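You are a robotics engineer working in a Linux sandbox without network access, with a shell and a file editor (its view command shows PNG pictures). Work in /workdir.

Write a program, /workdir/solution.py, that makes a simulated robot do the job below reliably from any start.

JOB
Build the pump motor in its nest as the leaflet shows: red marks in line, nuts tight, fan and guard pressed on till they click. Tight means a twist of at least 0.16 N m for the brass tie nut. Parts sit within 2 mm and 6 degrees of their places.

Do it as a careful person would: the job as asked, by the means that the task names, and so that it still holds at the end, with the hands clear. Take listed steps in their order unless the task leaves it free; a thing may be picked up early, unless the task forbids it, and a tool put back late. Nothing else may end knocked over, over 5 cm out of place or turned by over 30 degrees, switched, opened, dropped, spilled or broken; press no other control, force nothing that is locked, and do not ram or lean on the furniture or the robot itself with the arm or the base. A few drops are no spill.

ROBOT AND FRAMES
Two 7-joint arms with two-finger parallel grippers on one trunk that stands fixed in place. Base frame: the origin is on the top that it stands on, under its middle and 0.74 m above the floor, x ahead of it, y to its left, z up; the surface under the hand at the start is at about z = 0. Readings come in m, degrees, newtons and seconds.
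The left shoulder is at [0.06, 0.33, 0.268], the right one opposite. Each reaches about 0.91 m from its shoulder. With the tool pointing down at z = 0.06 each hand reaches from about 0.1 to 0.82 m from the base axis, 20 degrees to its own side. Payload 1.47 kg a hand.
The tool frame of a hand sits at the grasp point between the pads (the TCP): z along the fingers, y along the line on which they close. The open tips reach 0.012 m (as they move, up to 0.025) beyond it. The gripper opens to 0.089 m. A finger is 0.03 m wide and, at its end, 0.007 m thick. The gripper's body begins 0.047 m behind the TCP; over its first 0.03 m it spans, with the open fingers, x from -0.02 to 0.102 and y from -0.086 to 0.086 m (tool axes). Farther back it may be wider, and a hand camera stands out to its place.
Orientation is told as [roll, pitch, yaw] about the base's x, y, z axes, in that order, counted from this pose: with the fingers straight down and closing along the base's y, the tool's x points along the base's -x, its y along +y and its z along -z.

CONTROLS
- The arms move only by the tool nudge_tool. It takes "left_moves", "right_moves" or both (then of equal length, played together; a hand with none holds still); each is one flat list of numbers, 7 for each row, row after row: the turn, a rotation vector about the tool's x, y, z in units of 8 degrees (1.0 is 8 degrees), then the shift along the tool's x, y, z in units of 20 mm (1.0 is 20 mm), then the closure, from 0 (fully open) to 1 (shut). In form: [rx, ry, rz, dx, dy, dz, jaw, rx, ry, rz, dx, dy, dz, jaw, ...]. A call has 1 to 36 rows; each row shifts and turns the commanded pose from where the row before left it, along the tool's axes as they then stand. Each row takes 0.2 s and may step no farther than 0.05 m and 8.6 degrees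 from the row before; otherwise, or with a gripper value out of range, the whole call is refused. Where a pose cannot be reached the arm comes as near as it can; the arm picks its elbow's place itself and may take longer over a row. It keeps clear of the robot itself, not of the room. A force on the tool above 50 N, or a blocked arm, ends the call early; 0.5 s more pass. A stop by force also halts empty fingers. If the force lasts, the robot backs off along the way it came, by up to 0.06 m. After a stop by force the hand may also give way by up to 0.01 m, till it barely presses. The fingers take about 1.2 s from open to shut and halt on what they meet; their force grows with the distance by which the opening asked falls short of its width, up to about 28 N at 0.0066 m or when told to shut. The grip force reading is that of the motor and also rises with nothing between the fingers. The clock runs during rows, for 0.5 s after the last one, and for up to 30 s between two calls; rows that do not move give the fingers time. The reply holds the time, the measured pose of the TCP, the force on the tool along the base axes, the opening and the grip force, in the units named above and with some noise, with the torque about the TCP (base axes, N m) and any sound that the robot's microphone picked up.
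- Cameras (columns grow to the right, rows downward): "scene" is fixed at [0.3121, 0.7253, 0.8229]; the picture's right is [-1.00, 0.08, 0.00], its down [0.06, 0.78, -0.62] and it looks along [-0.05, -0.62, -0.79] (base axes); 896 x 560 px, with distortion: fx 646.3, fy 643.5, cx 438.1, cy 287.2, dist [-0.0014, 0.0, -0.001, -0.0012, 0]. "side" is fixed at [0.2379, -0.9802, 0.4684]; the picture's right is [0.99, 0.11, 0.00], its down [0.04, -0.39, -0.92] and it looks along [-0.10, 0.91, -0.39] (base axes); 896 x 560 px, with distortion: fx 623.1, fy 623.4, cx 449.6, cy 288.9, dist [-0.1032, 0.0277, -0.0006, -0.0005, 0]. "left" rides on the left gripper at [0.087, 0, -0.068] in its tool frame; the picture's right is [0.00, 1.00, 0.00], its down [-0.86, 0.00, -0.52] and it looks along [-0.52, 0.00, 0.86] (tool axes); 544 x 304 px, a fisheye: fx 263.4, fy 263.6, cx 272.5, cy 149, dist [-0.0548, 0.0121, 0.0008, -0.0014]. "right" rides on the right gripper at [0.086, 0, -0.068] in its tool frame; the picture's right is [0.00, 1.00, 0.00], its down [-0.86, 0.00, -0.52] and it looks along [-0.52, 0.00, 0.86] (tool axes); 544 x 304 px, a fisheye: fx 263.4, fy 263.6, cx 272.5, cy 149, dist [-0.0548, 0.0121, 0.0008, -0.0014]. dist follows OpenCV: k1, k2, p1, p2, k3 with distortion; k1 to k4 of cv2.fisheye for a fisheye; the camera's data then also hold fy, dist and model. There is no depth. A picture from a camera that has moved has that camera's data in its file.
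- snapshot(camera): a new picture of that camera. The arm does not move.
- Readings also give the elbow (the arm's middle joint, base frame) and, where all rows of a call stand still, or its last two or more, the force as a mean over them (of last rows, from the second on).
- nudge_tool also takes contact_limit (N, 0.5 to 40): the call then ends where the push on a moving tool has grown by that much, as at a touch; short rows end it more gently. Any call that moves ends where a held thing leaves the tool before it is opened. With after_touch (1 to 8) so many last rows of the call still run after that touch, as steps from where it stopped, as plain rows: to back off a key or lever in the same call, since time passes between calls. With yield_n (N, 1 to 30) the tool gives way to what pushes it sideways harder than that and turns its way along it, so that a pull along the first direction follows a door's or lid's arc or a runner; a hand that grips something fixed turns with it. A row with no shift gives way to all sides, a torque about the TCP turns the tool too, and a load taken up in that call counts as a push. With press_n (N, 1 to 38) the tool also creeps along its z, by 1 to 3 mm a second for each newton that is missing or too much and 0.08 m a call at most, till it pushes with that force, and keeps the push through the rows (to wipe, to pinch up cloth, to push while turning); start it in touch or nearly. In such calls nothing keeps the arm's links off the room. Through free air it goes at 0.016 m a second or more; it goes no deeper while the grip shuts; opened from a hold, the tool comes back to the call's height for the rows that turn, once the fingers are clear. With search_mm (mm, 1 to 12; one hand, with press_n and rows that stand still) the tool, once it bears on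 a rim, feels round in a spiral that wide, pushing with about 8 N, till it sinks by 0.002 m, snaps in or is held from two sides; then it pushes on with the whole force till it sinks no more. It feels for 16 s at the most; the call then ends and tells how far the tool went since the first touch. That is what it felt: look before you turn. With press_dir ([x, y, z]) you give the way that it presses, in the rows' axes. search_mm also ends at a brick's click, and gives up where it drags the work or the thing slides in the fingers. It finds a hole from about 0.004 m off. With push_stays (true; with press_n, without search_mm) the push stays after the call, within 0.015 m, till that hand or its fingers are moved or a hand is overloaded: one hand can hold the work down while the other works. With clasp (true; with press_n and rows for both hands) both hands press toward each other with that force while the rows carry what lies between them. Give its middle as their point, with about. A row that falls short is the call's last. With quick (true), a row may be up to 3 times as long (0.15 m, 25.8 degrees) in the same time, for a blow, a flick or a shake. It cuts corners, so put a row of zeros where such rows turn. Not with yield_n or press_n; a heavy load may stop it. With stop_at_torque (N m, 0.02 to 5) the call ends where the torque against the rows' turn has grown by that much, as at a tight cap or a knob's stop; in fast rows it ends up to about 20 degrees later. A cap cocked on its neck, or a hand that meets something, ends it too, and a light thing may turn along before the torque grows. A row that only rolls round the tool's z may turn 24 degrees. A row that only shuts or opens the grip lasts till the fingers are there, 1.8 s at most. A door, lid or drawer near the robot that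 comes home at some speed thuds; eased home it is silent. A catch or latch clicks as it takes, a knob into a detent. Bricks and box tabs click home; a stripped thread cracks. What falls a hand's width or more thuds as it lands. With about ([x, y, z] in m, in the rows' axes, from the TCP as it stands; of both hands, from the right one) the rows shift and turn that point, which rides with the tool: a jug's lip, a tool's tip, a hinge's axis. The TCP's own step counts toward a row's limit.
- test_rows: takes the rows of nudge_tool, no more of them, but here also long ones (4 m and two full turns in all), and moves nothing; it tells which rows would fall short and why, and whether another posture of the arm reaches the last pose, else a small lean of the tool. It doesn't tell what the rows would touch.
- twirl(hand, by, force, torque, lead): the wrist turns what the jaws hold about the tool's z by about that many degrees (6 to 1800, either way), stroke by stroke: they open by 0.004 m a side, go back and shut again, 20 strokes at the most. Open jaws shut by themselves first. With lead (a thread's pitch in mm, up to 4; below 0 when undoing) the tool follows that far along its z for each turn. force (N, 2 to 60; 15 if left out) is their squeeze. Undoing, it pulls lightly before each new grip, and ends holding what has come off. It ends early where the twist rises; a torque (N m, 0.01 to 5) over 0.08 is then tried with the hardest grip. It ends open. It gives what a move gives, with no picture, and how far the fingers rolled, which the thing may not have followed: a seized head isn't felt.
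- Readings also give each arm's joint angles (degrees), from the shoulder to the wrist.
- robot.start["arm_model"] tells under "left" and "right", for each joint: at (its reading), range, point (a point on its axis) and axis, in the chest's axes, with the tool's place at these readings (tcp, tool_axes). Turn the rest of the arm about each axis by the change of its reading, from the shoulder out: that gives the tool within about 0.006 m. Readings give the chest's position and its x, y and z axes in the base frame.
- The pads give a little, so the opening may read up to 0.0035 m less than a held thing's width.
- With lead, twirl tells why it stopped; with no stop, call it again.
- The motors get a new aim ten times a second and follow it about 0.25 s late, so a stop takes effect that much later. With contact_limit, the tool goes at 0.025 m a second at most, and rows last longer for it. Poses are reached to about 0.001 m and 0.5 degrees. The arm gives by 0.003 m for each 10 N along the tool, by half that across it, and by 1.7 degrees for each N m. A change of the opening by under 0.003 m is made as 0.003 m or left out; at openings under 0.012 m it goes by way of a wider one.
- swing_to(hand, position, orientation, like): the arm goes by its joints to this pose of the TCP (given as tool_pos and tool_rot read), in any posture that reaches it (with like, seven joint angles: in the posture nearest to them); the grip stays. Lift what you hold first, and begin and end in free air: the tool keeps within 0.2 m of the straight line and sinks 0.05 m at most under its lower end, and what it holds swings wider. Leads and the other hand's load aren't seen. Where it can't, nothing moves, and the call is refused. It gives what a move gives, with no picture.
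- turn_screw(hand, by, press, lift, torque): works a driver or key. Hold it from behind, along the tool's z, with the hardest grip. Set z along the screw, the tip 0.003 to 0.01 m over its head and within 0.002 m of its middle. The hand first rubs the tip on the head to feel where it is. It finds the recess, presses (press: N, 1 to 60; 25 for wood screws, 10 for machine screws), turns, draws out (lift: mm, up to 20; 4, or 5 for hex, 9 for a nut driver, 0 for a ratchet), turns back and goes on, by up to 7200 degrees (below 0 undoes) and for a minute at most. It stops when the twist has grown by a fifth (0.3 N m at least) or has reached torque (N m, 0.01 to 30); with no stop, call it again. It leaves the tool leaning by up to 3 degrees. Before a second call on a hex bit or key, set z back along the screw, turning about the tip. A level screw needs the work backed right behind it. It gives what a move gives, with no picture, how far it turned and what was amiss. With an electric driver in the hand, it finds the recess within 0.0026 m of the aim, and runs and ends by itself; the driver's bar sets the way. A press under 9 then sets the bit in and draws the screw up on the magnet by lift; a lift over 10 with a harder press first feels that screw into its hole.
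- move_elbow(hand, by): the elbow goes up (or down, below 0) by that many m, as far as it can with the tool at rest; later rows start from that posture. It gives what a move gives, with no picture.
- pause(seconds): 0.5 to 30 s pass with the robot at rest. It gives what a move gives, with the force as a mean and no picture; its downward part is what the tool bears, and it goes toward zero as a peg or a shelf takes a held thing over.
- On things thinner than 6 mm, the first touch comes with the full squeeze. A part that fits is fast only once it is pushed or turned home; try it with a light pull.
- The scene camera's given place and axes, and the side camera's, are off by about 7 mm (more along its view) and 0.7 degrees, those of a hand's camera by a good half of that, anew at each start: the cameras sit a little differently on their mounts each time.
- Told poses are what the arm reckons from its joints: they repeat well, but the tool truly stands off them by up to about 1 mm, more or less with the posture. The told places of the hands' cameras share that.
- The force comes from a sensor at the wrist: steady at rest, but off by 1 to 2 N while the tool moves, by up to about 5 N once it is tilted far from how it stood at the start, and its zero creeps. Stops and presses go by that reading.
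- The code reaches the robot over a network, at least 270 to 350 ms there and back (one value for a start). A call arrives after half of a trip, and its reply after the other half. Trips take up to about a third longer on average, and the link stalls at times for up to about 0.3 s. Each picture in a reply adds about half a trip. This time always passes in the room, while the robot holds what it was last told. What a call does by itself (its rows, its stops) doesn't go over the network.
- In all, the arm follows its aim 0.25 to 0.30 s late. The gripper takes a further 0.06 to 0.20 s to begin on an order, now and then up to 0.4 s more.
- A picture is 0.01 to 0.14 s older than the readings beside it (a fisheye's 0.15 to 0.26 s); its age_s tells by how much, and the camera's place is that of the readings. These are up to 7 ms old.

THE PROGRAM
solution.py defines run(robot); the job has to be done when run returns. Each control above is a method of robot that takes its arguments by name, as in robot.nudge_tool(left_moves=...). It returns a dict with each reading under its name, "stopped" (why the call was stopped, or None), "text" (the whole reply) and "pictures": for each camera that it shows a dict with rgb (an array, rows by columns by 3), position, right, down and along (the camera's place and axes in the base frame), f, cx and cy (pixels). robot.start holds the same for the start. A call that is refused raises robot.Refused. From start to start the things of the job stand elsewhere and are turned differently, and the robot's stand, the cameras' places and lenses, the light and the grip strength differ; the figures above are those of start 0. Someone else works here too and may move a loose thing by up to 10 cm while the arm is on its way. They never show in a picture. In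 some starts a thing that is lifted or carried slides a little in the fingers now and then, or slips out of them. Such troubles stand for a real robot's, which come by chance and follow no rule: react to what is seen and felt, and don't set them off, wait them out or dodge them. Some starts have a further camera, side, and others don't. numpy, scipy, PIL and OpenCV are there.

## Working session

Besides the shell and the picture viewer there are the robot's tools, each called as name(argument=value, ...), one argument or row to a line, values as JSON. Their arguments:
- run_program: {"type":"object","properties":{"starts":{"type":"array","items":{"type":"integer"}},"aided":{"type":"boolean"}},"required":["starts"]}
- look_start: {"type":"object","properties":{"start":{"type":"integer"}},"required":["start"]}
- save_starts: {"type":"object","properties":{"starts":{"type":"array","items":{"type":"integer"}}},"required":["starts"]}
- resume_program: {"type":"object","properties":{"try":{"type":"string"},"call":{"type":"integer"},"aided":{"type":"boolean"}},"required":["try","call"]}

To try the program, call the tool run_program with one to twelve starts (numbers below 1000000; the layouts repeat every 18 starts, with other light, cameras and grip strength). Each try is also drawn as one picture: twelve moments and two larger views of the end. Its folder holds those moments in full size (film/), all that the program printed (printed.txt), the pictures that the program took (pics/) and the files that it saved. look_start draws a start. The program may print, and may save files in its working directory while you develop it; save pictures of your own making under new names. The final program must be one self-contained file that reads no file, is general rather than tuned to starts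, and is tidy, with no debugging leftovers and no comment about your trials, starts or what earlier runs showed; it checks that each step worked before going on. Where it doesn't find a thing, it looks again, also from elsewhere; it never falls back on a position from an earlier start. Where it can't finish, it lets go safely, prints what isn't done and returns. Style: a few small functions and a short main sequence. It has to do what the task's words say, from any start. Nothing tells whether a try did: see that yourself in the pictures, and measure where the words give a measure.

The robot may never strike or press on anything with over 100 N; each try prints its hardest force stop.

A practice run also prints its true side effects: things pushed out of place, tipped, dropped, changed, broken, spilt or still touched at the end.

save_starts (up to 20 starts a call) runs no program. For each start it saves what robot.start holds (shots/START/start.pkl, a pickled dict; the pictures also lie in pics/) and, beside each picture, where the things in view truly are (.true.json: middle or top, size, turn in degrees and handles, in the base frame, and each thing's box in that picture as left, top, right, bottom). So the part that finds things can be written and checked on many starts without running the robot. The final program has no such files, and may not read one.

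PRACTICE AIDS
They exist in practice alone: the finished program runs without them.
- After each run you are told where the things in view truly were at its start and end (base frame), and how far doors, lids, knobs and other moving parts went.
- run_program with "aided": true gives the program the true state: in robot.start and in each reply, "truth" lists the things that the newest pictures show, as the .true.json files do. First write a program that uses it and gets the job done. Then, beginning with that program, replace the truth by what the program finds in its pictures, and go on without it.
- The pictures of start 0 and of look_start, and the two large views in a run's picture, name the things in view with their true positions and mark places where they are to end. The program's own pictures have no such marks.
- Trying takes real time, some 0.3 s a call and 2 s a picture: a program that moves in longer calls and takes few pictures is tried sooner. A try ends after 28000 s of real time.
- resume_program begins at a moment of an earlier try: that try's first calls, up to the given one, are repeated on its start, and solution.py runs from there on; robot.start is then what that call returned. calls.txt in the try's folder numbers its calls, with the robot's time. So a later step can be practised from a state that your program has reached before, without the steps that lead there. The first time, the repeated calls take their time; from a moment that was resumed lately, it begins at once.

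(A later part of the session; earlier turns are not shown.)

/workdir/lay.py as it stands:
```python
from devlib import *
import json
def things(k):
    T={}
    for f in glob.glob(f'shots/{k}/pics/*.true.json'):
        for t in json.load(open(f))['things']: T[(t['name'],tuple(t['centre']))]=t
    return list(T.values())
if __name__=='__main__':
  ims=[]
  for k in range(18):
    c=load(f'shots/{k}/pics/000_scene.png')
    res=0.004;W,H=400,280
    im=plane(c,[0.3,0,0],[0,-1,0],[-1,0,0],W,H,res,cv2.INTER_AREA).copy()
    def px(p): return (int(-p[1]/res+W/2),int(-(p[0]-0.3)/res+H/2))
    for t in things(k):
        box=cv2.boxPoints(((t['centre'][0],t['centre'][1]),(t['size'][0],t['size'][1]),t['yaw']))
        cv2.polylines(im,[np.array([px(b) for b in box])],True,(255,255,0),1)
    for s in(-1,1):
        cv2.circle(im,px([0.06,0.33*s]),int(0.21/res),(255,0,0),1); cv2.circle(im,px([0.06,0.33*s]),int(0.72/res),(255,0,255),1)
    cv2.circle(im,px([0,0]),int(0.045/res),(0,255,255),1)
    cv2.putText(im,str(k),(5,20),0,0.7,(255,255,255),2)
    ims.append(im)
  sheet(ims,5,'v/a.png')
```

```bash
cd /workdir; cat src/p6* src/p7*
```

```text
# ---------------------------------------------------------------- finding and measuring parts

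SURVEY = [(x * (-1) ** row - 0.03, y, 0) for row, y in enumerate(np.linspace(0.5, -0.5, 6)) for x in (0.13, -0.13)]
SEARCH = [(x, y, 0) for x in (-0.28, -0.06, 0.16) for y in np.linspace(-0.66, 0.66, 7)]


def fit_part(views, thing, aside, up, rock):
    """The worth and the place of a part's outline, within so many mm aside and up, and degrees of tilt."""
    worth, pose = fit_pose(views, thing.kind.outline, thing.pose, (aside, aside, up, rock, rock, 3 if thing.kind.period else 0.01))
    return worth, Thing(thing.kind, pose)


def judge(views, thing, free=False):
    """How sure it is that a part is about there (1 is sure enough), and its exact place. If free, it may rise and tilt."""
    alike, thing = refine(views, thing, (2.5, 2.5, 2 * free, 7 * free, 7 * free, 6), 6 if free else 4)
    if thing.aslant > 60:
        return alike / 0.5, thing
    period = thing.kind.period or 1
    spreads, spins = (2, 3, 5) if free else (2, 0.2, 0.05), lattice(yaw=wrap(np.arange(0, period, 3), period))
    pose = scan_outline(views, thing.kind.outline, fit_part(views, thing, *spreads)[1].pose @ spins)
    worth, thing = fit_part(views, Thing(thing.kind, pose), *spreads)
    return np.sqrt(max(alike, 0) * worth) / 0.48, thing


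def measure(views, thing):
    """As judge; the part keeps its height and tilt unless the views clearly show others."""
    free = judge(views, thing, free=True)
    kept = judge(views, free[1].levelled if free[1].plain else thing)
    return free if not free[1].plain and free[0] > kept[0] + 0.15 else kept


def surest(findings):
    return max(findings, key=lambda finding: finding[0], default=(0, None))


def inspect(cell, kind, spot, rests):
    """Looks for a part round a spot; from two more sides where it doesn't plainly stand there. Returns as judge."""
    views = [cell.look_at(spot * [1, 1, 0])]
    if views[0] is None:
        return 0, None
    search = [(views[0], spot, 0.13)]
    best = surest(judge(views, thing) for _, thing in recognise(views, kind, [kind.rest], search)[:3])
    if best[0] >= 1:
        return best
    found = recognise(views, kind, rests, search)
    if not found or found[0][0] < 0.3:
        return best
    spot, heading = found[0][1].centre, yaw_of(views[0].tool)
    for toward in (heading + 60, heading - 60):
        places = [(aside, toward + more, 0) for aside in (0.1, 0.15) for more in (0, 45, -45)]
        views += filter(None, [cell.look_at(spot, places=places, arms=[views[0].arm])])
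    return surest([best] + [measure(views, thing) for thing in [thing for _, thing in found if apart(thing.centre, spot) < 0.025][:4]])


def hints(views, kind, rests, count):
    """So many spots, well apart, at which the views hint at a part."""
    spots = []
    for alike, thing in recognise(views, kind, rests, [(view, view.eye, 0.55 * view.eye[2]) for view in views]):
        spots += [thing.centre] * bool(alike > 0.2 and all(apart(thing.centre, spot) > 0.04 for spot in spots))
    return spots[:count]


def leads(cell, kind, last, survey):
    """Spots at which to look for a part, and how it may lie: where it was last, where a survey hints at it, then all over."""
    if last:
        yield last.centre, kind.any_way
    for rests in ([kind.rest], kind.standing):
        yield from ((spot, kind.standing) for spot in hints(survey, kind, rests, 3))
    for area in sorted(carry(cell.nest, SEARCH), key=lambda area: apart(area, last.centre if last else cell.nest[:3, 3])):
        views = list(filter(None, [cell.look_at(area, 0.1)]))
        yield from ((spot, kind.any_way) for spot in hints(views, kind, kind.any_way, 2))


def locate(cell, kind, survey=()):
    """Finds a part that is not yet known. The longer nothing better turns up, the less sure a find has to be."""
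    last = next((thing for thing in cell.lost if thing.kind is kind), None)
    best, visited = (0, None), []
    for spot, rests in leads(cell, kind, last, survey):
        if all(apart(spot, each) > 0.04 or len(rests) > tried for each, tried in visited):
            best = surest([best, inspect(cell, kind, spot, rests)])
            visited.append((spot, len(rests)))
        if best[0] >= np.clip(1.12 - 0.04 * len(visited), 0.75, 1):
            break
    if best[0] < 0.7:
        raise Trouble(f"the {kind.name} can't be found")
    cell.lost = [thing for thing in cell.lost if thing is not last]
    cell.things.append(best[1])
    return best[1]


def whereabouts(cell, kind):
    """The part of a kind that was handled last; it is looked for if it is lost."""
    if any(thing.kind is kind for thing in cell.lost):
        return locate(cell, kind)
    return [thing for thing in cell.things if thing.kind is kind][-1]


def confirm(cell, thing, finding):
    """Updates a part's place from a finding, or counts the part as lost."""
    cell.things.remove(thing)
    if finding[0] < max(0.6 - 0.07 * cell.doubts, 0.35):
        cell.lost.append(thing)
        cell.doubts += 1
        raise Mishap(f"the {thing.kind.name} is not where it was")
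    cell.things.append(finding[1])
    return finding[1]


def in_sight(view, outline, pose, cylinders):
    """The part of an outline that no cylinder hides."""
    points = carry(pose, outline[:, :3])
    rays = points + np.linspace(0.01, 0.8, 40)[:, None, None] * (view.eye - points)
    room = distance_to(np.c_[rays.reshape(-1, 3), np.zeros(rays.size // 3)], cylinders)
    return outline[room.reshape(len(rays), -1).min(0) > 0.5 * MM]


def motor_outline(cell, view, hiding, kinds=None):
    """The edges of the motor as far as it is built, or else of the nest, that a view shows past some cylinders."""
    if not cell.built:
        return placed(in_sight(view, NEST, cell.nest, hiding), inv(cell.motor) @ cell.nest)
    shown = []
    for index, (thing, step) in enumerate(zip(cell.built, STEPS)):
        covers = np.concatenate([hiding] + [thing.cylinders for thing in cell.built[index + 1:]])
        if kinds is None or thing.kind in kinds:
            shown.append(placed(in_sight(view, thing.kind.outline, cell.motor @ step.seat, covers), step.seat))
    return np.concatenate(shown)


def sight_motor(cell, view, held=None):
    """The worth and the motor's pose as a view shows it past a held part."""
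    outline = motor_outline(cell, view, Thing(held.kind, view.tool @ held.pose).cylinders if held else MAST)
    steps = np.arange(-3, 3.1, 0.75)
    pose = scan_outline([view], outline, cell.motor @ lattice(x=steps, y=steps, yaw=(0, -2, 2)))
    return fit_pose([view], outline, pose, (1.5, 1.5, 0.01, 0.01, 0.01, 1.5), (2, 1.5, 1, 1))


def sight_load(views, load):
    """The held part as views of it show it; it may have slid in the fingers."""
    views = [copy.copy(view) for view in views]
    for view in views:
        view.pose = views[-1].pose
    tool, kept = views[-1].tool, fit_part(views, load, 1, 0.2, 0.1)
    pads = tool @ frame([0, 0, 0.02])
    slides = pads @ lattice(x=np.arange(-8, 8.1), z=np.arange(-3, 10.1), pitch=range(-15, 16, 5)) @ inv(pads)
    slid = fit_part(views, Thing(load.kind, scan_outline(views, load.kind.outline, slides @ load.pose)), 1, 1, 2)
    return slid[1] if slid[0] > kept[0] + 0.15 else kept[1]


def seated(cell, view, step):
    """Whether a view shows a part at its seat rather than anywhere above it."""
    seat = sight_motor(cell, view)[1] @ step.seat
    pose = scan_outline([view], step.kind.outline, seat @ lattice(x=(0, -0.6, 0.6), y=(0, -0.6, 0.6), z=range(-1, 12)))
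    worth, thing = fit_part([view], Thing(step.kind, pose), 0.5, 1, 0.05)
    return worth > 0.15 and thing.position[2] - seat[2, 3] < 3 * MM


def mark_angle(cell, view):
    """By how many degrees a view shows the eccentric's red mark turned out of line."""
    motor, outline = sight_motor(cell, view)[1], motor_outline(cell, view, MAST, (ECCENTRIC, RED_BEARING))
    poses = motor @ lattice(yaw=range(360))
    red = sample(redness(view.blurred(1)), view.pixels(carry(poses, MM * np.array([(21, 0, 88.3), (22.5, 0, 88.3)]))))
    middle = ndimage.gaussian_filter1d(red.sum(1), 5, mode="wrap").argmax()
    steps = np.arange(-2.5, 2.6, 0.5)
    pose = scan_outline([view], outline, poses[middle] @ lattice(x=steps, y=steps, yaw=range(-8, 9, 2)))
    pose = fit_pose([view], outline, pose, (1, 1, 0.01, 0.01, 0.01, 3), (1.5, 1, 1))[1]
    return yaw_of(inv(motor + cell.nest @ upright([0, 0, 0], -90)) @ pose)


def find_nest(cell):
    """Finds the nest and, behind it, the leaflet; where they don't show, the hands look round from higher up."""
    views = [View(picture) for picture in cell.robot.start["pictures"].values()]
    for heading in (0, 50, -50, None):
        score, nest = spot_nest(views)
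        if score > 0.05:
            turned = [nest @ upright([0, 0, 0], degrees) for degrees in (0, 90, -90) if abs(yaw_of(nest) + degrees) < 75]
            score, cell.leaflet, cell.nest = surest((*fit_leaflet(views, each), each) for each in turned)
            if score > 0.25 * len(views):
                return
        if heading is None:
            raise Trouble("the nest and the leaflet can't be found")
        for arm in cell.arms:
            arm.move(tool_pose([0.3, 0.2 * arm.side, 0.4], yaw_of(arm.pose) + heading, 10))
        views = [arm.look() for arm in cell.arms] + [View(cell.robot.snapshot(camera="scene")["pictures"]["scene"])]


def calibrate_cameras(cell):
    """Learns from views of the nest how each hand's camera truly sits, and where the nest is. Returns some of the views."""
    for arm in cell.arms:
        middle, views = cell.nest[:3, 3], []
        for twist, higher, aside in ((-135, 0, 0), (-45, 0, 0), (0, 0.09, 0), (0, 0, 0.11), (45, 0, 0), (135, 0, 0)):
            heading = bearing(middle - arm.shoulder) + twist
            places = [(aside + more, heading + toward, up) for more in (0, 0.06) for toward in (0, 90, 180, 270) for up in (0, 0.05)]
            views += filter(None, [cell.look_at(middle, higher, places, [arm], [heading + more for more in (0, -20, 20)])])
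        if len(views) < 2:
            raise Trouble(f"the {arm.name} hand can't look at the nest")
        arm.mount, cell.nest, worth = calibrate(views, cell.nest)
        if worth < 0.2:
            raise Trouble(f"the {arm.name} camera doesn't show the nest clearly")
    cell.motor = cell.nest @ upright([0, 0, 0], -90)
    for view in views:
        view.pose = view.tool @ view.arm.mount
    return views[:2] + views[4:5]

# ---------------------------------------------------------------- planning grasps

LEAST_LEAN, MOST_LEAN = -43, 63
BY_THE_NEST = 0.15      # within this distance the motor may be in the way of a hand
DIRECT, BY_STANDING, BY_LAYING = range(3)      # a part goes home at once, or is first stood up or laid on its side
PAD_CORNERS = MM * np.array([(x, 0, z) for x in (-15, 15) for z in (0, -35)])
PAD_SHIFTS = MM * np.array([(x, 0, z) for x in range(-24, 25, 2) for z in np.arange(-14, 22, 1.0)])


@dataclass
class Way:
    """A way for an arm: a swing to a gate in free air, then straight moves through some poses toward a goal."""
    arm: Arm
    gate: np.ndarray
    joints: np.ndarray
    poses: list
    goal: np.ndarray


@dataclass
class Taking:
    """A way to take a part."""
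    way: Way
    thing: Thing
    grasp: np.ndarray       # the tool's pose in the part's frame
    rank: int


def approach_gap(kind):
    return min(kind.width * MM + 0.016, WIDEST)


def setting(kind, axes):
    """How a hand with these axes in a part's frame sets it down, and at which lean. A squat part may tip the last bit."""
    standing, slack = lean_of(kind.rest[2, :3] @ axes), 16 * (kind.height < 0.02)
    for rank, lean in ((BY_STANDING, standing), (BY_LAYING, wrap(standing - 90)), (BY_LAYING, wrap(standing + 90))):
        if LEAST_LEAN < lean < MOST_LEAN + slack:
            return rank, min(lean, 60)
    return None, None


def grasp_of(kind, axes, ups):
    """The tool's pose in a part's frame with the pads well on it, and clear of the bench with any of these ways up; or None."""
    reach = tip_reach(kind.width * MM)
    if axes[2, 2] < -0.999:
        return backed(frame(np.array([kind.middle, 0, kind.tips]) * MM, axes), reach)
    line = np.array([(kind.middle, 0, z) for z in np.arange(kind.band[0] + 0.5, kind.band[1])]) * MM
    tips = line[min(len(line) // 2, 18)] + PAD_SHIFTS @ axes.T
    corners = tips[:, None] + PAD_CORNERS @ axes.T
    clear = corners[..., 2].min(1) > (kind.ledge + 1.4) * MM
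    for up in ups:
        clear &= (corners @ up).min(1) > np.min(kind.skin @ up) + 1.4 * MM
    x, _, z = np.moveaxis((line - tips[:, None]) @ axes, -1, 0) / MM
    cover = np.clip(np.min([15 - np.abs(x), -z, z + 30], 0), 0, 6).sum(1)
    scores, hand, solid = clear * (cover - 30 * norm(PAD_SHIFTS, axis=1)), hand_shape(approach_gap(kind)), Thing(kind, frame())
    for index in np.argsort(-scores)[:np.sum(scores > max(5, 0.6 * scores.max()))]:
        grasp = backed(frame(tips[index], axes), reach)
        if distance_to(moved_balls(grasp, hand[hand[:, 3] > 0.01]), solid.cylinders).min() > 1.5 * MM:
            return grasp
    return None


def grasps(thing, rank):
    """The grasps of one rank that a hand can get at a part as it lies: the part, the grasp and how awkward it is."""
    kind = thing.kind
    pitches = range(-180, 180, 10 if kind.headings is ANY_WAY else 5)
    for thing, heading, pitch in itertools.product([thing, thing.flipped][:1 + kind.reversible], kind.headings, pitches):
        axes = tool_pose([0, 0, 0], heading, pitch)[:3, :3]
        up, (result, lean) = thing.pose[2, :3] @ axes, setting(kind, axes)
        suits = thing.plain and pitch == 0 if rank == DIRECT else result == rank
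        if suits and LEAST_LEAN < lean_of(up) < MOST_LEAN and abs(up[1]) < (0.7 if pitch == 0 else 0.14):
            grasp = grasp_of(kind, axes, [axes @ up, axes @ tool_pose([0, 0, 0], 0, lean)[2, :3]])
            if grasp is not None:
                yield thing, grasp, abs(lean_of(up)) / 40 + abs(lean) / 40 + abs(up[1])


def way_down(cell, arm, goal, held, obstacles):
    """The way down to a low pose, clear for the open hand and for the held part; or None.

    It is upright, or else ends along the fingers. Its poses are one high up and one from where the camera shows the part."""
    hand, stand = hand_shape(approach_gap(held.kind)), cell.obstacles()
    if distance_to(moved_balls(goal, hand), obstacles).min() < 1.5 * MM or not cell.reaches(arm, goal, hand):
        return None
    shape = np.concatenate([hand, held.balls])
    over = np.max(carry(goal, held.balls[:, :3])[:, 2]) + 0.03 - carry(goal, [0, 0, 0.025])[2]
    for bend in [shifted(goal, over * UP)] + [shifted(backed(goal, back), 4 * MM * UP) for back in (0.05, 0.09, 0.14)]:
        balls = moved_balls(bend, shape)
        high = shifted(bend, max(cell.ceiling + 0.02 - np.min(balls[:, 2] - balls[:, 3]), 0.04) * UP)
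        poses = np.concatenate([np.linspace(goal, bend, 8)[1:], np.linspace(bend, high, 8)[1:]])
        free = all(distance_to(moved_balls(pose, balls), solids).min() > 1.5 * MM
                   for pose in poses for balls, solids in ((hand, obstacles), (held.balls, stand)))
        gateway = free and cell.reaches(arm, bend, hand) and cell.reaches(arm, high, hand) and cell.gateway(arm, high, shape)
        if gateway:
            return Way(arm, *gateway, [high, bend], goal)
    return None


def fittings(cell, step, arm, held):
    """Ways to bring a held part home, best first. Their poses are beside the seat, high over it, and just over the motor."""
    obstacles = cell.obstacles([thing for thing in cell.things if thing.kind is not step.kind])
    grasp, hand = inv(held.pose), hand_shape(step.kind.width * MM + 0.006)
    bottom = step.seat[2, 3] + step.kind.skin[:, 2].min()
    low = max([thing.cylinders[:, 4].max() for thing in cell.built], default=0.02) + 0.022 - bottom
    spins = [spin for spin in range(0, 360, step.kind.period or 15)
             if np.abs(wrap(yaw_of(grasp) + spin - np.array(step.headings))).min() < 7.6]
    outward = bearing(cell.motor[:3, 3] - arm.shoulder) - yaw_of(cell.motor) - yaw_of(grasp)
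    spins.sort(key=lambda spin: abs(wrap(spin - outward)))
    for (aside, leeway), spin in itertools.product(((0.045, 0.02), (0.02, 4 * MM)), spins):
        home = cell.motor @ step.seat @ upright([0, 0, 0], spin) @ grasp
        high = shifted(home, max(low, cell.ceiling + 0.02 - bottom) * UP)
        poses = [high @ frame([-aside, 0, 0]), high, shifted(home, low * UP)]
        strokes = [home @ upright([0, 0, 0], twist) for twist in (-95, -50, 50, 95) if step.kind is NUT]
        free = (all(distance_to(moved_balls(pose, hand), obstacles).min() > room
                    for some, room in (([home, *poses], 4 * MM), (strokes, leeway)) for pose in some)
                and all(cell.reaches(arm, pose, hand) for pose in [home, *poses[:2]]))
        gateway = free and cell.gateway(arm, poses[0], hand_shape(step.kind.width * MM, held))
        if gateway:
            yield Way(arm, *gateway, poses, home)


def takings(cell, thing, worst=BY_LAYING):
    """Ways to take a part, best first. Grasps like those that have failed come late."""
    obstacles, hand, fits = cell.obstacles(cell.others(thing)), hand_shape(approach_gap(thing.kind)), {}
    for rank in range(worst + 1):
        options = []
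        for (posed, grasp, awkward), arm in itertools.product(grasps(thing, rank), cell.arms):
            pose = posed.pose @ grasp
            place = pose[:3, 3]
            unlike = min((np.abs(pose - each).sum() for by, each in cell.spoilt
                          if by is arm and apart(place, each[:3, 3]) < 0.03), default=2)
            balls = moved_balls(pose, hand)
            tight = max(0.03 - distance_to(balls[balls[:, 3] > 0.015], cell.shunned(arm)).min(), 0)
            cost = (awkward + 8 * cell.crowding(balls) + 40 * tight + 0.3 * arm.parked - min(unlike, 2)
                    + abs(wrap(yaw_of(pose) - bearing(place - arm.shoulder))) / 360 + 3 * abs(apart(place, arm.shoulder) - 0.4))
            options += [(cost, arm, posed, grasp)] * bool(unlike > 0.1)
        for _, arm, posed, grasp in sorted(options, key=lambda option: option[0]):
            held, key = Thing(thing.kind, inv(grasp)), (arm, round(yaw_of(grasp)) * bool(thing.kind.period))
            if rank == DIRECT and key not in fits:
                fits[key] = any(fittings(cell, cell.step_of(thing.kind), arm, held))
            way = (rank > DIRECT or fits[key]) and way_down(cell, arm, posed.pose @ grasp, held, obstacles)
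            if way:
                yield Taking(way, posed, grasp, rank)


def bare_spots(cell, arm, kind, lean):
    """Places on the bench at which an arm may set a part down; first the roomy ones that both hands reach with ease."""
    spots = CHART[::4, ::4].reshape(-1, 3)
    room = np.minimum(ndimage.distance_transform_edt(cell.covered < 0.5)[::4, ::4].ravel() * CHART_STEP,
                      distance_to(np.c_[spots + 0.01 * UP, 0 * spots[:, 0]], cell.obstacles(cell.others())))
    own, other, nest = (norm(spots[:, :2] - point[:2], axis=1) for point in (arm.shoulder, cell.other(arm).shoulder, cell.nest[:3, 3]))
    costs = (np.abs(own - 0.4 - 0.2 * np.sin(np.radians(lean))) + np.maximum(np.abs(other - 0.45) - 0.12, 0) + 0.3 * nest
             + 3 * np.maximum(0.2 - spots[:, 0], 0) + 6 * np.maximum(kind.radius + 0.04 - room, 0))
    order = np.argsort(costs)
    return spots[order[(room[order] > 0.035) & (nest[order] > BY_THE_NEST + 0.01)]]


def puttings(cell, arm):
    """Ways to set the held part down so that it is better to take, each with the part as it will then lie."""
    held, obstacles = arm.held, cell.obstacles(cell.others())
    rank, lean = setting(held.kind, held.pose[:3, :3].T)
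    if rank is None:
        rank, lean = BY_LAYING, 0
    spots, misses = bare_spots(cell, arm, held.kind, lean)[:200], 0
    for choosy, spot, twist in itertools.product((True, False), spots, (0, 90, -90, 45, -45, 150, -150)):
        pose = tool_pose([0, 0, 0], bearing(spot - arm.shoulder) + twist, lean)
        thing = Thing(held.kind, pose @ held.pose)
        pose = shifted(pose, spot - [*thing.centre[:2], thing.balls[:, 2].min()])
        thing = Thing(held.kind, pose @ held.pose)
        balls = moved_balls(pose, hand_shape(approach_gap(held.kind), held))
        if choosy and misses > 60 or cell.crowding(balls) or distance_to(balls, obstacles).min() < 8 * MM:
            continue
        way = way_down(cell, arm, pose, held, obstacles)
        if way and choosy and not any(takings(cell, thing.levelled if rank == BY_STANDING else thing, rank - 1)):
            misses += 1
        elif way:
            yield way, thing
```

```bash
cd /workdir; cat src/p8*; cat wrap.py; cat ds.py
```

```text
# ---------------------------------------------------------------- handling parts

NUT_TORQUE, LEAST_TORQUE = 0.24, 0.175
NUT_RUN = 1800      # degrees that bring a nut to half a turn above its ear
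PLATE_WIDTH = 0.043     # of the eccentric


def enter(cell, way):
    """Brings a hand to the first pose of a way, if it can follow all of it."""
    arm, poses = way.arm, [*way.poses, way.goal]
    if not (cell.make_way(arm, way.joints) and arm.may_follow(way.joints, poses)
            and cell.travel(arm, way.gate, way.joints) and arm.can_follow(poses, 0.03)):
        return False
    arm.descend(poses[:1])
    return True


def reach_over(cell, wanted):
    """Brings an open hand high over a part, or else over a neighbour that may be in the way. Returns that and its taking."""
    for thing in sorted(cell.things, key=lambda thing: apart(thing.centre, wanted.centre)):
        for taking in itertools.islice(takings(cell, thing), 150 * (apart(thing.centre, wanted.centre) < 0.13)):
            if abs(taking.way.arm.asked_gap - approach_gap(thing.kind)) > MM:
                taking.way.arm.open_to(approach_gap(thing.kind))
            if enter(cell, taking.way):
                return thing, taking
    raise Trouble(f"no hand can get at the {wanted.kind.name}")


def take(cell, wanted):
    """Grips a part, or a neighbour that is in its way, and lifts it."""
    thing, taking = reach_over(cell, wanted)
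    arm, kind, planned, bend = taking.way.arm, thing.kind, taking.way.goal, taking.way.poses[-1]
    views = [cell.screen(arm.look(), thing)]
    thing = confirm(cell, thing, judge(views, taking.thing))
    arm.descend([bend])
    views.append(cell.screen(arm.look(), thing))
    thing = confirm(cell, thing, measure(views if judge(views[1:], thing)[0] > 0.6 else views[1:], thing))
    pose = (fit_part(views[1:], thing, 2, 0.2, 0.05)[1] if thing.plain else thing).pose @ taking.grasp
    if norm(pose[:3, 3] - planned[:3, 3]) > 8 * MM or np.abs(pose - planned).max() > 0.15 or thing.plain != taking.thing.plain:
        raise Mishap(f"the {kind.name} lies otherwise than it seemed")
    back = bend[:3, 3] - planned[:3, 3]
    arm.way = [point + pose[:3, 3] - planned[:3, 3] for point in [bend[:3, 3], *arm.way]]
    if not arm.move(shifted(pose, back * 0.01 / norm(back)), 5 * MM, contact_limit=5)["stopped"]:
        arm.move(pose, 2.5 * MM, contact_limit=5)
    if arm.off(pose) < 3 * MM:
        arm.grip()
    if not -4 * MM < arm.gap - kind.width * MM < 3 * MM:
        cell.spoilt.append((arm, pose))
        arm.open_to(approach_gap(kind))
        raise Mishap(f"the fingers didn't close on the {kind.name}")
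    held = inv(arm.pose) @ pose @ inv(taking.grasp)
    held[1, 3] = inv(taking.grasp)[1, 3]
    cell.things.remove(thing)
    arm.held = Thing(kind, held)
    arm.withdraw()
    return taking


def set_aside(cell, arm):
    """Sets the held part down on a bare spot."""
    for way, thing in itertools.islice(puttings(cell, arm), 30):
        arm.withdraw()
        if enter(cell, way):
            cell.screen(arm.look())
            if cell.crowding(thing.balls) == 0:
                break
    else:
        raise Trouble(f"there is no bare spot for the {arm.held.kind.name}")
    arm.descend([way.poses[-1], shifted(way.goal, 0.014 * UP)])
    for _ in range(2):
        if arm.pose[2, 3] > way.goal[2, 3] + 2.5 * MM:
            arm.move(shifted(way.goal, -5 * MM * UP), 0.8 * MM, contact_limit=3)
    arm.open_to(approach_gap(thing.kind))
    if thing.plain:
        cell.things.append(thing.levelled)
    else:
        cell.lost.append(thing)
    arm.withdraw()


def line_up(cell, ways):
    """Brings a hand over the motor, which it measures, as well as what it holds. Returns the arm and its pose at the goal."""
    way = next((way for way in itertools.islice(ways, 12) if enter(cell, way)), None)
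    if way is None:
        raise Mishap("the hand can't get over the motor")
    arm, place, views = way.arm, inv(cell.motor) @ way.goal, [way.arm.look()]
    arm.descend(way.poses[1:])
    views.append(arm.look())
    if arm.held:
        thought, load = arm.load, sight_load(views, arm.load)
        place, arm.held = place @ arm.held.pose @ inv(load.pose) @ arm.pose, Thing(load.kind, inv(arm.pose) @ load.pose)
        if np.abs(load.balls - thought.balls).max() > 4.5 * MM:
            raise Mishap(f"the {load.kind.name} slid in the fingers")
    first, second = (sight_motor(cell, view, arm.held)[1] for view in views)
    cell.motor = upright((first + second)[:3, 3] * [0.5, 0.5, 0], yaw_of(first + second))
    return arm, cell.motor @ place


def reach_in(cell, step, grasps, gap):
    """Lowers an open hand round a part that is home, with one of some grasps. Returns the arm."""
    ways = (way for arm in sorted(cell.arms, key=lambda arm: arm.parked) for grasp in grasps
            for way in itertools.islice(fittings(cell, step, arm, Thing(step.kind, inv(grasp))), 3))
    arm, pose = line_up(cell, ways)
    arm.open_to(gap)
    arm.descend([frame([*pose[:2, 3], arm.pose[2, 3]], pose[:3, :3]), shifted(pose, 0.012 * UP)])
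    if arm.move(pose, 2 * MM, rest=2, contact_limit=4)["stopped"] and arm.off(pose) > 2.5 * MM:
        raise Mishap(f"the fingers can't get round the {step.kind.name}")
    return arm


def step_back(cell, arm):
    """Takes the empty hand off the motor, and a picture of it on the way."""
    arm.withdraw(but=1)
    cell.shown = arm.look()
    arm.withdraw()


def insert(arm, step, home):
    """Lowers the held part to its seat, feeling for the way in where it catches."""
    def at(height):
        return shifted(home, (height - step.place[2]) * MM * UP)

    def short():
        return (arm.pose[2, 3] - home[2, 3]) / MM - step.drop

    hover, deepest = arm.pose[2, 3], step.place[2] + step.drop - 4
    arm.way.insert(0, np.r_[home[:2, 3], hover])
    for height, row in ((step.entry + 6, 5), (step.entry + 4, 2), (step.entry - 6, 1), (deepest, 1.2)):
        if height >= deepest and arm.move(at(height), row * MM, rest=2, contact_limit=4)["stopped"]:
            break
    if short() > 2.5:
        arm.nudge(arm.still(3), press_n=8, search_mm=3)
        arm.way[0][:2] = arm.pose[:2, 3]
    if short() > 2.5:
        raise Mishap(f"the {step.kind.name} stuck {short():.0f} mm short of its seat")


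def run_down(cell, arm):
    """Runs the held nut down its stud, short of the ear: drawn down on one side alone, the crankcase would cock."""
    rolled, arm.held = 0, None
    for _ in range(4):
        reply = cell.call("twirl", hand=arm.name, by=NUT_RUN - rolled, force=15, lead=1.0)
        rolled += abs(reply["fingers rolled"])
        if reply["stopped"] or rolled > NUT_RUN - 30:
            break
    arm.open_to(arm.gap)


def tighten(cell, step):
    """Tightens a nut that has been run down. Tells whether it is tight."""
    arm = reach_in(cell, step, [grasp_of(NUT, tool_pose([0, 0, 0], 0)[:3, :3], [])], approach_gap(NUT))
    text = cell.call("twirl", hand=arm.name, by=900, force=15, torque=NUT_TORQUE, lead=1.0)["text"]
    arm.open_to(arm.gap)
    arm.withdraw()
    reached = re.search(r"at about ([\d.]+) N m", text)
    return float(reached[1]) > LEAST_TORQUE if reached else "rose to the torque" in text


def align_marks(cell, step):
    """Turns the eccentric by the corners of its plate till the red marks are in line. Tells whether they are."""
    for bound in (2.5, 2.5, 3, 4):
        angle = mark_angle(cell, cell.shown)
        if abs(angle) < bound:
            return True
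        spin = float(np.clip(angle, -12, 12))
        grasps = [upright([0, 0, 0], spin) @ backed(tool_pose([0.018, 0, 0.004], heading), tip_reach(PLATE_WIDTH))
                  for heading in (0, 180)]
        arm = reach_in(cell, step, grasps, PLATE_WIDTH + 0.0055)
        arm.open_to(PLATE_WIDTH - 0.003)
        arm.move(cell.motor @ upright([0, 0, 0], -spin) @ inv(cell.motor) @ arm.pose, rest=2)
        arm.open_to(PLATE_WIDTH + 0.0055)
        step_back(cell, arm)
    return False


def press_on(cell, arm, clicks):
    """Presses the held part on till it has clicked: in the grip, or else with the fingertips on its top."""
    kind, top = arm.held.kind, arm.load.position[2] + arm.held.kind.height
    if cell.clicks == clicks:
        arm.rise(-0.016, 0.5 * MM, contact_limit=27)
    for force in (32, 40):
        if cell.clicks == clicks:
            arm.open_to(max(arm.gap, kind.width * MM + 0.006) if arm.held else arm.asked_gap)
            arm.rise(top + 0.012 + tip_reach(0.014) - arm.pose[2, 3], 0.01)
            arm.open_to(0.014)
            arm.rise(-0.008, 0.002, contact_limit=4)
            arm.rise(-0.015 - force * 0.3 * MM, 0.8 * MM, contact_limit=force)
    if cell.clicks == clicks:
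        raise Trouble(f"the {kind.name} doesn't click")


def fit(cell, step):
    """Brings a part home. Tells whether it could be taken for that."""
    taking = take(cell, whereabouts(cell, step.kind))
    if taking.rank != DIRECT or taking.thing.kind is not step.kind:
        return False
    arm, clicks = taking.way.arm, cell.clicks
    insert(arm, step, line_up(cell, fittings(cell, step, arm, arm.held))[1])
    if step.kind is NUT:
        run_down(cell, arm)
    elif step.kind in (FAN, GUARD):
        press_on(cell, arm, clicks)
    if arm.held:
        arm.open_to(step.kind.width * MM + 0.006)
    step_back(cell, arm)
    if not seated(cell, cell.shown, step):
        raise Trouble(f"the {step.kind.name} doesn't sit right")
    cell.built.append(Thing(step.kind, cell.motor @ step.seat))
    return True


def lay_flat(cell, step):
    """Takes up a part that leans on something else. Tells whether it lies flat."""
    thing = whereabouts(cell, step.kind)
    return thing.aslant < 12 or not take(cell, thing)


def clear_nest(cell, step):
    """Takes up a part that the motor would keep the hands from by the time of its step. Tells whether there is none."""
    whereabouts(cell, step.kind)
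    later = copy.copy(cell)
    later.built = [Thing(each.kind, cell.motor @ each.seat) for each in STEPS[:STEPS.index(step)]]
    later.things = [thing for thing in cell.things if any(thing.kind is each.kind for each in STEPS[len(later.built):])]
    near = [thing for thing in cell.things if thing.kind is step.kind and apart(thing.centre, cell.nest[:3, 3]) < BY_THE_NEST]
    return not any(take(cell, thing) for thing in near if not any(takings(later, thing, DIRECT)))


def free_hands(cell):
    """Brings the hands up and sets down what they hold."""
    for arm in cell.arms:
        arm.withdraw()
        if arm.held:
            set_aside(cell, arm)


def persist(cell, action, step):
    """Repeats an action till it has worked."""
    cell.refused, cell.doubts = [], 0
    for _ in range(14):
        try:
            free_hands(cell)
            if action(cell, step):
                return
        except (Mishap, cell.robot.Refused) as mishap:
            print(f"Trying again: {mishap}.")
    raise Trouble(f"the {step.kind.name} can't be handled")


def take_stock(cell, survey):
    """Finds every part, the tall ones first. Moves those that lean on something or stand too near the nest."""
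    survey += filter(None, (cell.look_at(spot, 0.145) for spot in carry(cell.nest, SURVEY)))
    for step in sorted(STEPS, key=lambda step: -step.kind.height):
        thing = locate(cell, step.kind, survey)
        persist(cell, lay_flat, step)
        for view in survey:
            view.hide(filling(thing.cylinders))
        if thing not in cell.things:
            survey += filter(None, [cell.look_at(thing.centre)])
    for step in STEPS[1:]:
        persist(cell, clear_nest, step)


def assemble(cell, step):
    """Does a step of the leaflet. The nuts are tightened once both are on; what goes on the eccentric may turn it."""
    persist(cell, fit, step)
    if step is NUT_STEPS[-1]:
        for each in NUT_STEPS:
            persist(cell, tighten, each)
    if step.kind in (ECCENTRIC, RED_BEARING, ROD, COLLAR):
        persist(cell, align_marks, ECCENTRIC_STEP)


def clear_hands(cell):
    """Sets down what is still held and parks the arms."""
    try:
        free_hands(cell)
        for arm in cell.arms if cell.motor is not None else ():
            arm.parked = arm.parked or any(cell.travel(arm, *spot) for spot in cell.parkings(arm))
    except (Mishap, Trouble, cell.robot.Refused) as trouble:
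        print(f"The hands are not clear: {trouble}.")


def run(robot):
    cell = Cell(robot)
    try:
        find_nest(cell)
        take_stock(cell, calibrate_cameras(cell))
        for step in STEPS:
            assemble(cell, step)
        print("The pump motor is built.")
    except (Trouble, Mishap, robot.Refused) as trouble:
        print(f"Stopped: {trouble}. Not fitted: {', '.join(step.kind.name for step in STEPS[len(cell.built):])}.")
    clear_hands(cell)
"""development wrapper: logs what prog.py does, with the truth beside it when aided"""
import os,sys,time,json,pickle,traceback,numpy as np
import prog
from prog import *
from dev import Spy,number
from ds import NAMES,true_pose
KINDS={k.name:k for k in NAMES.values()}
VERIFY=(72,80)
class P(pickle.Pickler):
    def persistent_id(s,o): return o.name if isinstance(o,Kind) else None
class U(pickle.Unpickler):
    def persistent_load(s,i): return KINDS[i]
def short(k): return k.name.replace('-sealed bearing','').split()[-1][:5]
def save(cell,name):
    spy,rd=cell.robot,cell.reading; cell.robot=cell.reading=None; sh=cell.shown; cell.shown=None
    P(open(f'my/ck_{name}.pkl','wb')).dump((spy.n,cell)); cell.robot,cell.reading,cell.shown=spy,rd,sh; spy.say(f'== {name} at call {spy.n} cpu {time.process_time():.0f}')
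def patch(spy,cell,soft=()):
    say=spy.say; known={}
    def err(t):
        if t is None: return ''
        s=f'{short(t.kind)} [{t.position[0]*1e3:.1f} {t.position[1]*1e3:.1f} {t.position[2]*1e3:.1f}] y{yaw_of(t.pose):.0f} t{tilt_of(t.pose):.0f}'
        T=[x for x in spy.seen if NAMES.get(x['name']) is t.kind]
        if not T: return s
        x=min(T,key=lambda x:apart(x['centre'],t.centre)); Q=true_pose(x); d=(t.position-Q[:3,3])*1e3
        return s+f" ERR {d[0]:.1f},{d[1]:.1f},{d[2]:.1f}"+(f" y{wrap(yaw_of(t.pose)-yaw_of(Q),t.kind.period):.1f}" if t.kind.period else '')+(f" truetilt {x['tilt']} c{x['centre']}" if x['tilt']>2 and not(t.kind is ROD and x['tilt']<12) else '')
    def hook(name,before=None,after=None):
        f=getattr(prog,name)
        def g(*a,**k):
            if before: before(*a,**k)
            r=f(*a,**k)
            if after:
                o=after(r,*a,**k)
                if o is not None: return o
            return r
        setattr(prog,name,g)
    def tag(s): spy.tag=s.replace(' ','')
    hook('calibrate_cameras',lambda c:(say('nest',c.nest[:2,3].round(3),round(yaw_of(c.nest)),'leaflet',c.leaflet[:2,3].round(3),round(yaw_of(c.leaflet))),tag('cal')))
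    hook('calibrate',after=lambda r,V,N:say('CAL',len(V),r[1][:2,3].round(4),round(yaw_of(r[1]),1),round(r[2],2)))
    hook('take_stock',lambda c,v:(save(c,'stock'),tag('survey')))
    hook('inspect',lambda c,k,s,w:tag('insp'+short(k)),lambda r,c,k,s,w:say('INSPECT',short(k),s[:2].round(3),f'{r[0]:.2f}',err(r[1])))
    hook('locate',after=lambda r,*a:say('LOCATED',err(r)))
    hook('confirm',lambda c,t,f:say('CONFIRM',f'{f[0]:.2f}',err(f[1])))
    hook('take',lambda c,t:tag('take'+short(t.kind)),lambda r,c,t:say('TAKEN',r.way.arm.name,err(r.way.arm.load)))
    hook('reach_over',after=lambda r,c,w:over(r[1],c,r[0]))
    over=(lambda r,c,t:say('OVER',short(t.kind),r.way.arm.name,'rank',r.rank,'lean',round(lean_of(r.way.goal[2,:3])),'heading',round(yaw_of(r.way.goal)),'crowd',round(c.crowding(moved_balls(r.way.goal,hand_shape(approach_gap(t.kind)))),2)))
    hook('set_aside',lambda c,a:tag('aside'+short(a.held.kind)))
    hook('line_up',lambda c,w:tag('line'+short(STEPS[min(len(c.built),14)].kind)))
    hook('mark_angle',after=lambda r,c,v:say('MARK',round(r,1),'true',[round(wrap(t['yaw']-yaw_of(c.nest)+90),1) for n in ('weighted eccentric','flanged crankcase') for t in spy.seen if t['name']==n]))
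    def after_tight(r,c,s):
        say('TIGHT',r)
        if number() in VERIFY:
            arm=prog.reach_in(c,s,[grasp_of(NUT,tool_pose([0,0,0],0)[:3,:3],[])],approach_gap(NUT))
            say('VERIFY',c.call('twirl',hand=arm.name,by=90,force=15,torque=0.17,lead=1.0)['text'][-300:]); arm.open_to(arm.gap); arm.withdraw()
    hook('tighten',after=after_tight)
    hook('step_back',lambda c,a:tag('seat'+short(STEPS[min(len(c.built),14)].kind)))
    hook('sight_load',after=lambda r,V,l:say('LOAD',((r.position-l.position)*1e3).round(1),err(r)))
    hook('sight_motor',after=lambda r,c,v,h=None:say('MOTOR',f'{r[0]:.2f}',((r[1]-c.motor)[:2,3]*1e3).round(1),round(yaw_of(r[1])-yaw_of(c.motor),1)))
    hook('insert',lambda a,s,h:say('HOME',(h[:3,3]*1e3).round(1)))
    def after_seated(r,c,v,s):
        out=[]
        for t in spy.seen:
            if t['name'] in NAMES and apart(t['centre'],c.motor[:3,3])<0.06:
                q=carry(inv(c.motor),true_pose(t)[:3,3] if t['name']!='piston rod' else t['centre'])*1e3
                out.append(f"{short(NAMES[t['name']])} {q[0]:.1f},{q[1]:.1f} z{t['foot_top_z'][0]*1e3:.0f} y{wrap(t['yaw']-yaw_of(c.motor)):.0f} t{t['tilt']}")
        say('SEATED',short(s.kind),r,'TRUE','; '.join(out))
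        if 'seated' in soft: return True
    hook('seated',after=after_seated)
    hook('persist',lambda c,a,s:save(c,f's{STEPS.index(s)}') if a is prog.fit else None)
    hook('clear_hands',lambda c:save(c,'end'))
    def pr(*a): say('PRINT',*a); print(*a)
    prog.print=pr
def main(robot,soft=(),steps=None):
    name='new'
    if robot.start['clock']>0:
        name=json.load(open('/workdir/resume.json'))[str(number())]
        n,cell=U(open(name,'rb')).load(); spy=cell.robot=Spy(robot,n); cell.reading=robot.start
    else:
        spy=Spy(robot); cell=Cell(spy)
    patch(spy,cell,soft)
    try:
        if name=='new': prog.find_nest(cell); prog.take_stock(cell,prog.calibrate_cameras(cell))
        for step in STEPS[len(cell.built):steps]: prog.assemble(cell,step)
        prog.print('built')
    except (Trouble,Mishap,robot.Refused) as t: prog.print('STOPPED',t,len(cell.built))
    except Exception: spy.say(traceback.format_exc()); raise
    prog.clear_hands(cell)
from prog import *
import pickle,glob
from types import SimpleNamespace
from devlib import sheet
from lay import things
np.set_printoptions(precision=4,suppress=True,linewidth=200)
def lv(f,fix=None):
    d=pickle.load(open(f,'rb')); h=d['camera']; r=d['read']
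    if h in('left','right'):
        tool=frame(r[h+'_tool_pos'],Rotation.from_euler('xyz',r[h+'_tool_rot'],degrees=True).as_matrix()@TOLD_ZERO)
        v=View(d['picture'],SimpleNamespace(mount=fix[h+'_mount'] if fix and h+'_mount' in fix else inv(tool)@told_place(d['picture'])@(np.eye(4) if fix is None else fix[h]),pose=tool,gap=r[h+'_finger_gap'],name=h))
    else: v=View(d['picture'])
    v.hand=h; v.tag=d['tag']; v.truth=d['truth']; v.file=f
    return v
def views(run,pat,fix=None): return [lv(f,fix) for f in sorted(glob.glob(f'/workdir/runs/{run}/my/*_{pat}.pkl'))]
def gam(im,g=0.7): return (255*(np.clip(im,0,255)/255)**g).astype(np.uint8)
def patch(v,P,half,n=240):
    a=np.array(P)-v.eye; a/=np.linalg.norm(a); r=v.pose[:3,0]-a*(a@v.pose[:3,0]); r/=np.linalg.norm(r); d=np.cross(a,r)
    s=np.linspace(-half,half,n); pts=np.array(P)+s[None,:,None]*r+s[:,None,None]*d
    return gam(sample(v.rgb,v.pixels(pts),cv2.INTER_CUBIC))
NAMES={'end shield':SHIELD,'black-sealed bearing':BEARING,'small stator':STATOR,'small rotor':ROTOR,'brass spacer':SPACER,'flanged crankcase':CRANKCASE,'weighted eccentric':ECCENTRIC,'red-sealed bearing':RED_BEARING,'piston rod':ROD,'blue collar':COLLAR,'brass tie nut':NUT,'white fan':FAN,'four-legged guard':GUARD}
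def true_pose(t):
    k=NAMES[t['name']]; P=upright([*t['centre'][:2],t['foot_top_z'][0]],t['yaw'])
    if k is ROD: return upright([*t['centre'][:2],0],t['yaw'])@frame([0.0195,0,0.0033],turn([0,1,0],9.6))
    P=P@upright([{CRANKCASE:.009,ECCENTRIC:-.004}.get(k,0),0,0])
    return P if k.period else upright(P[:3,3])
RUNS=['010_start%d'%k for k in (18,20,22,25,29,31,32,33,34)]
def cal(run): return pickle.load(open(f'/workdir/runs/{run}/cal.pkl','rb'))
def parts(k,N): return [t for t in things(k%18) if t['name'] in NAMES and apart(t['centre'],N[:3,3])<0.75]

def ck0(run,name):
    import wrap
    return wrap.U(open(f'/workdir/runs/{run}/my/ck_{name}.pkl','rb')).load()[1]
def mounts(run):
    c=ck(run,'stock'); return {a.name+'_mount':a.mount for a in c.arms}
def draw(v,things,S=3,half=0.06,n=360,centre=None):
    """a patch round the first thing with the things' outlines"""
    c=v.pixels(things[0].centre if centre is None else centre); r=half*v.picture['f']/norm(v.eye-things[0].centre); k=n/(2*r)
    M=np.array([[k,0,n/2-k*c[0]],[0,k,n/2-k*c[1]]]); im=gam(cv2.warpAffine(v.rgb,M,(n,n),flags=cv2.INTER_CUBIC))
    for t,col in zip(things,[(255,255,0),(255,0,255),(0,255,255)]):
        for p in v.pixels(carry(t.pose,t.kind.outline[:,:3])): cv2.circle(im,np.round(M@[*p,1]).astype(int),1,col,-1)
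    return im
def ck(run,name):
    c=ck0(run,name)
    for k,v in dict(refused=[],doubts=0,clicks=0,shown=None).items(): c.__dict__.setdefault(k,v)
    return c
```

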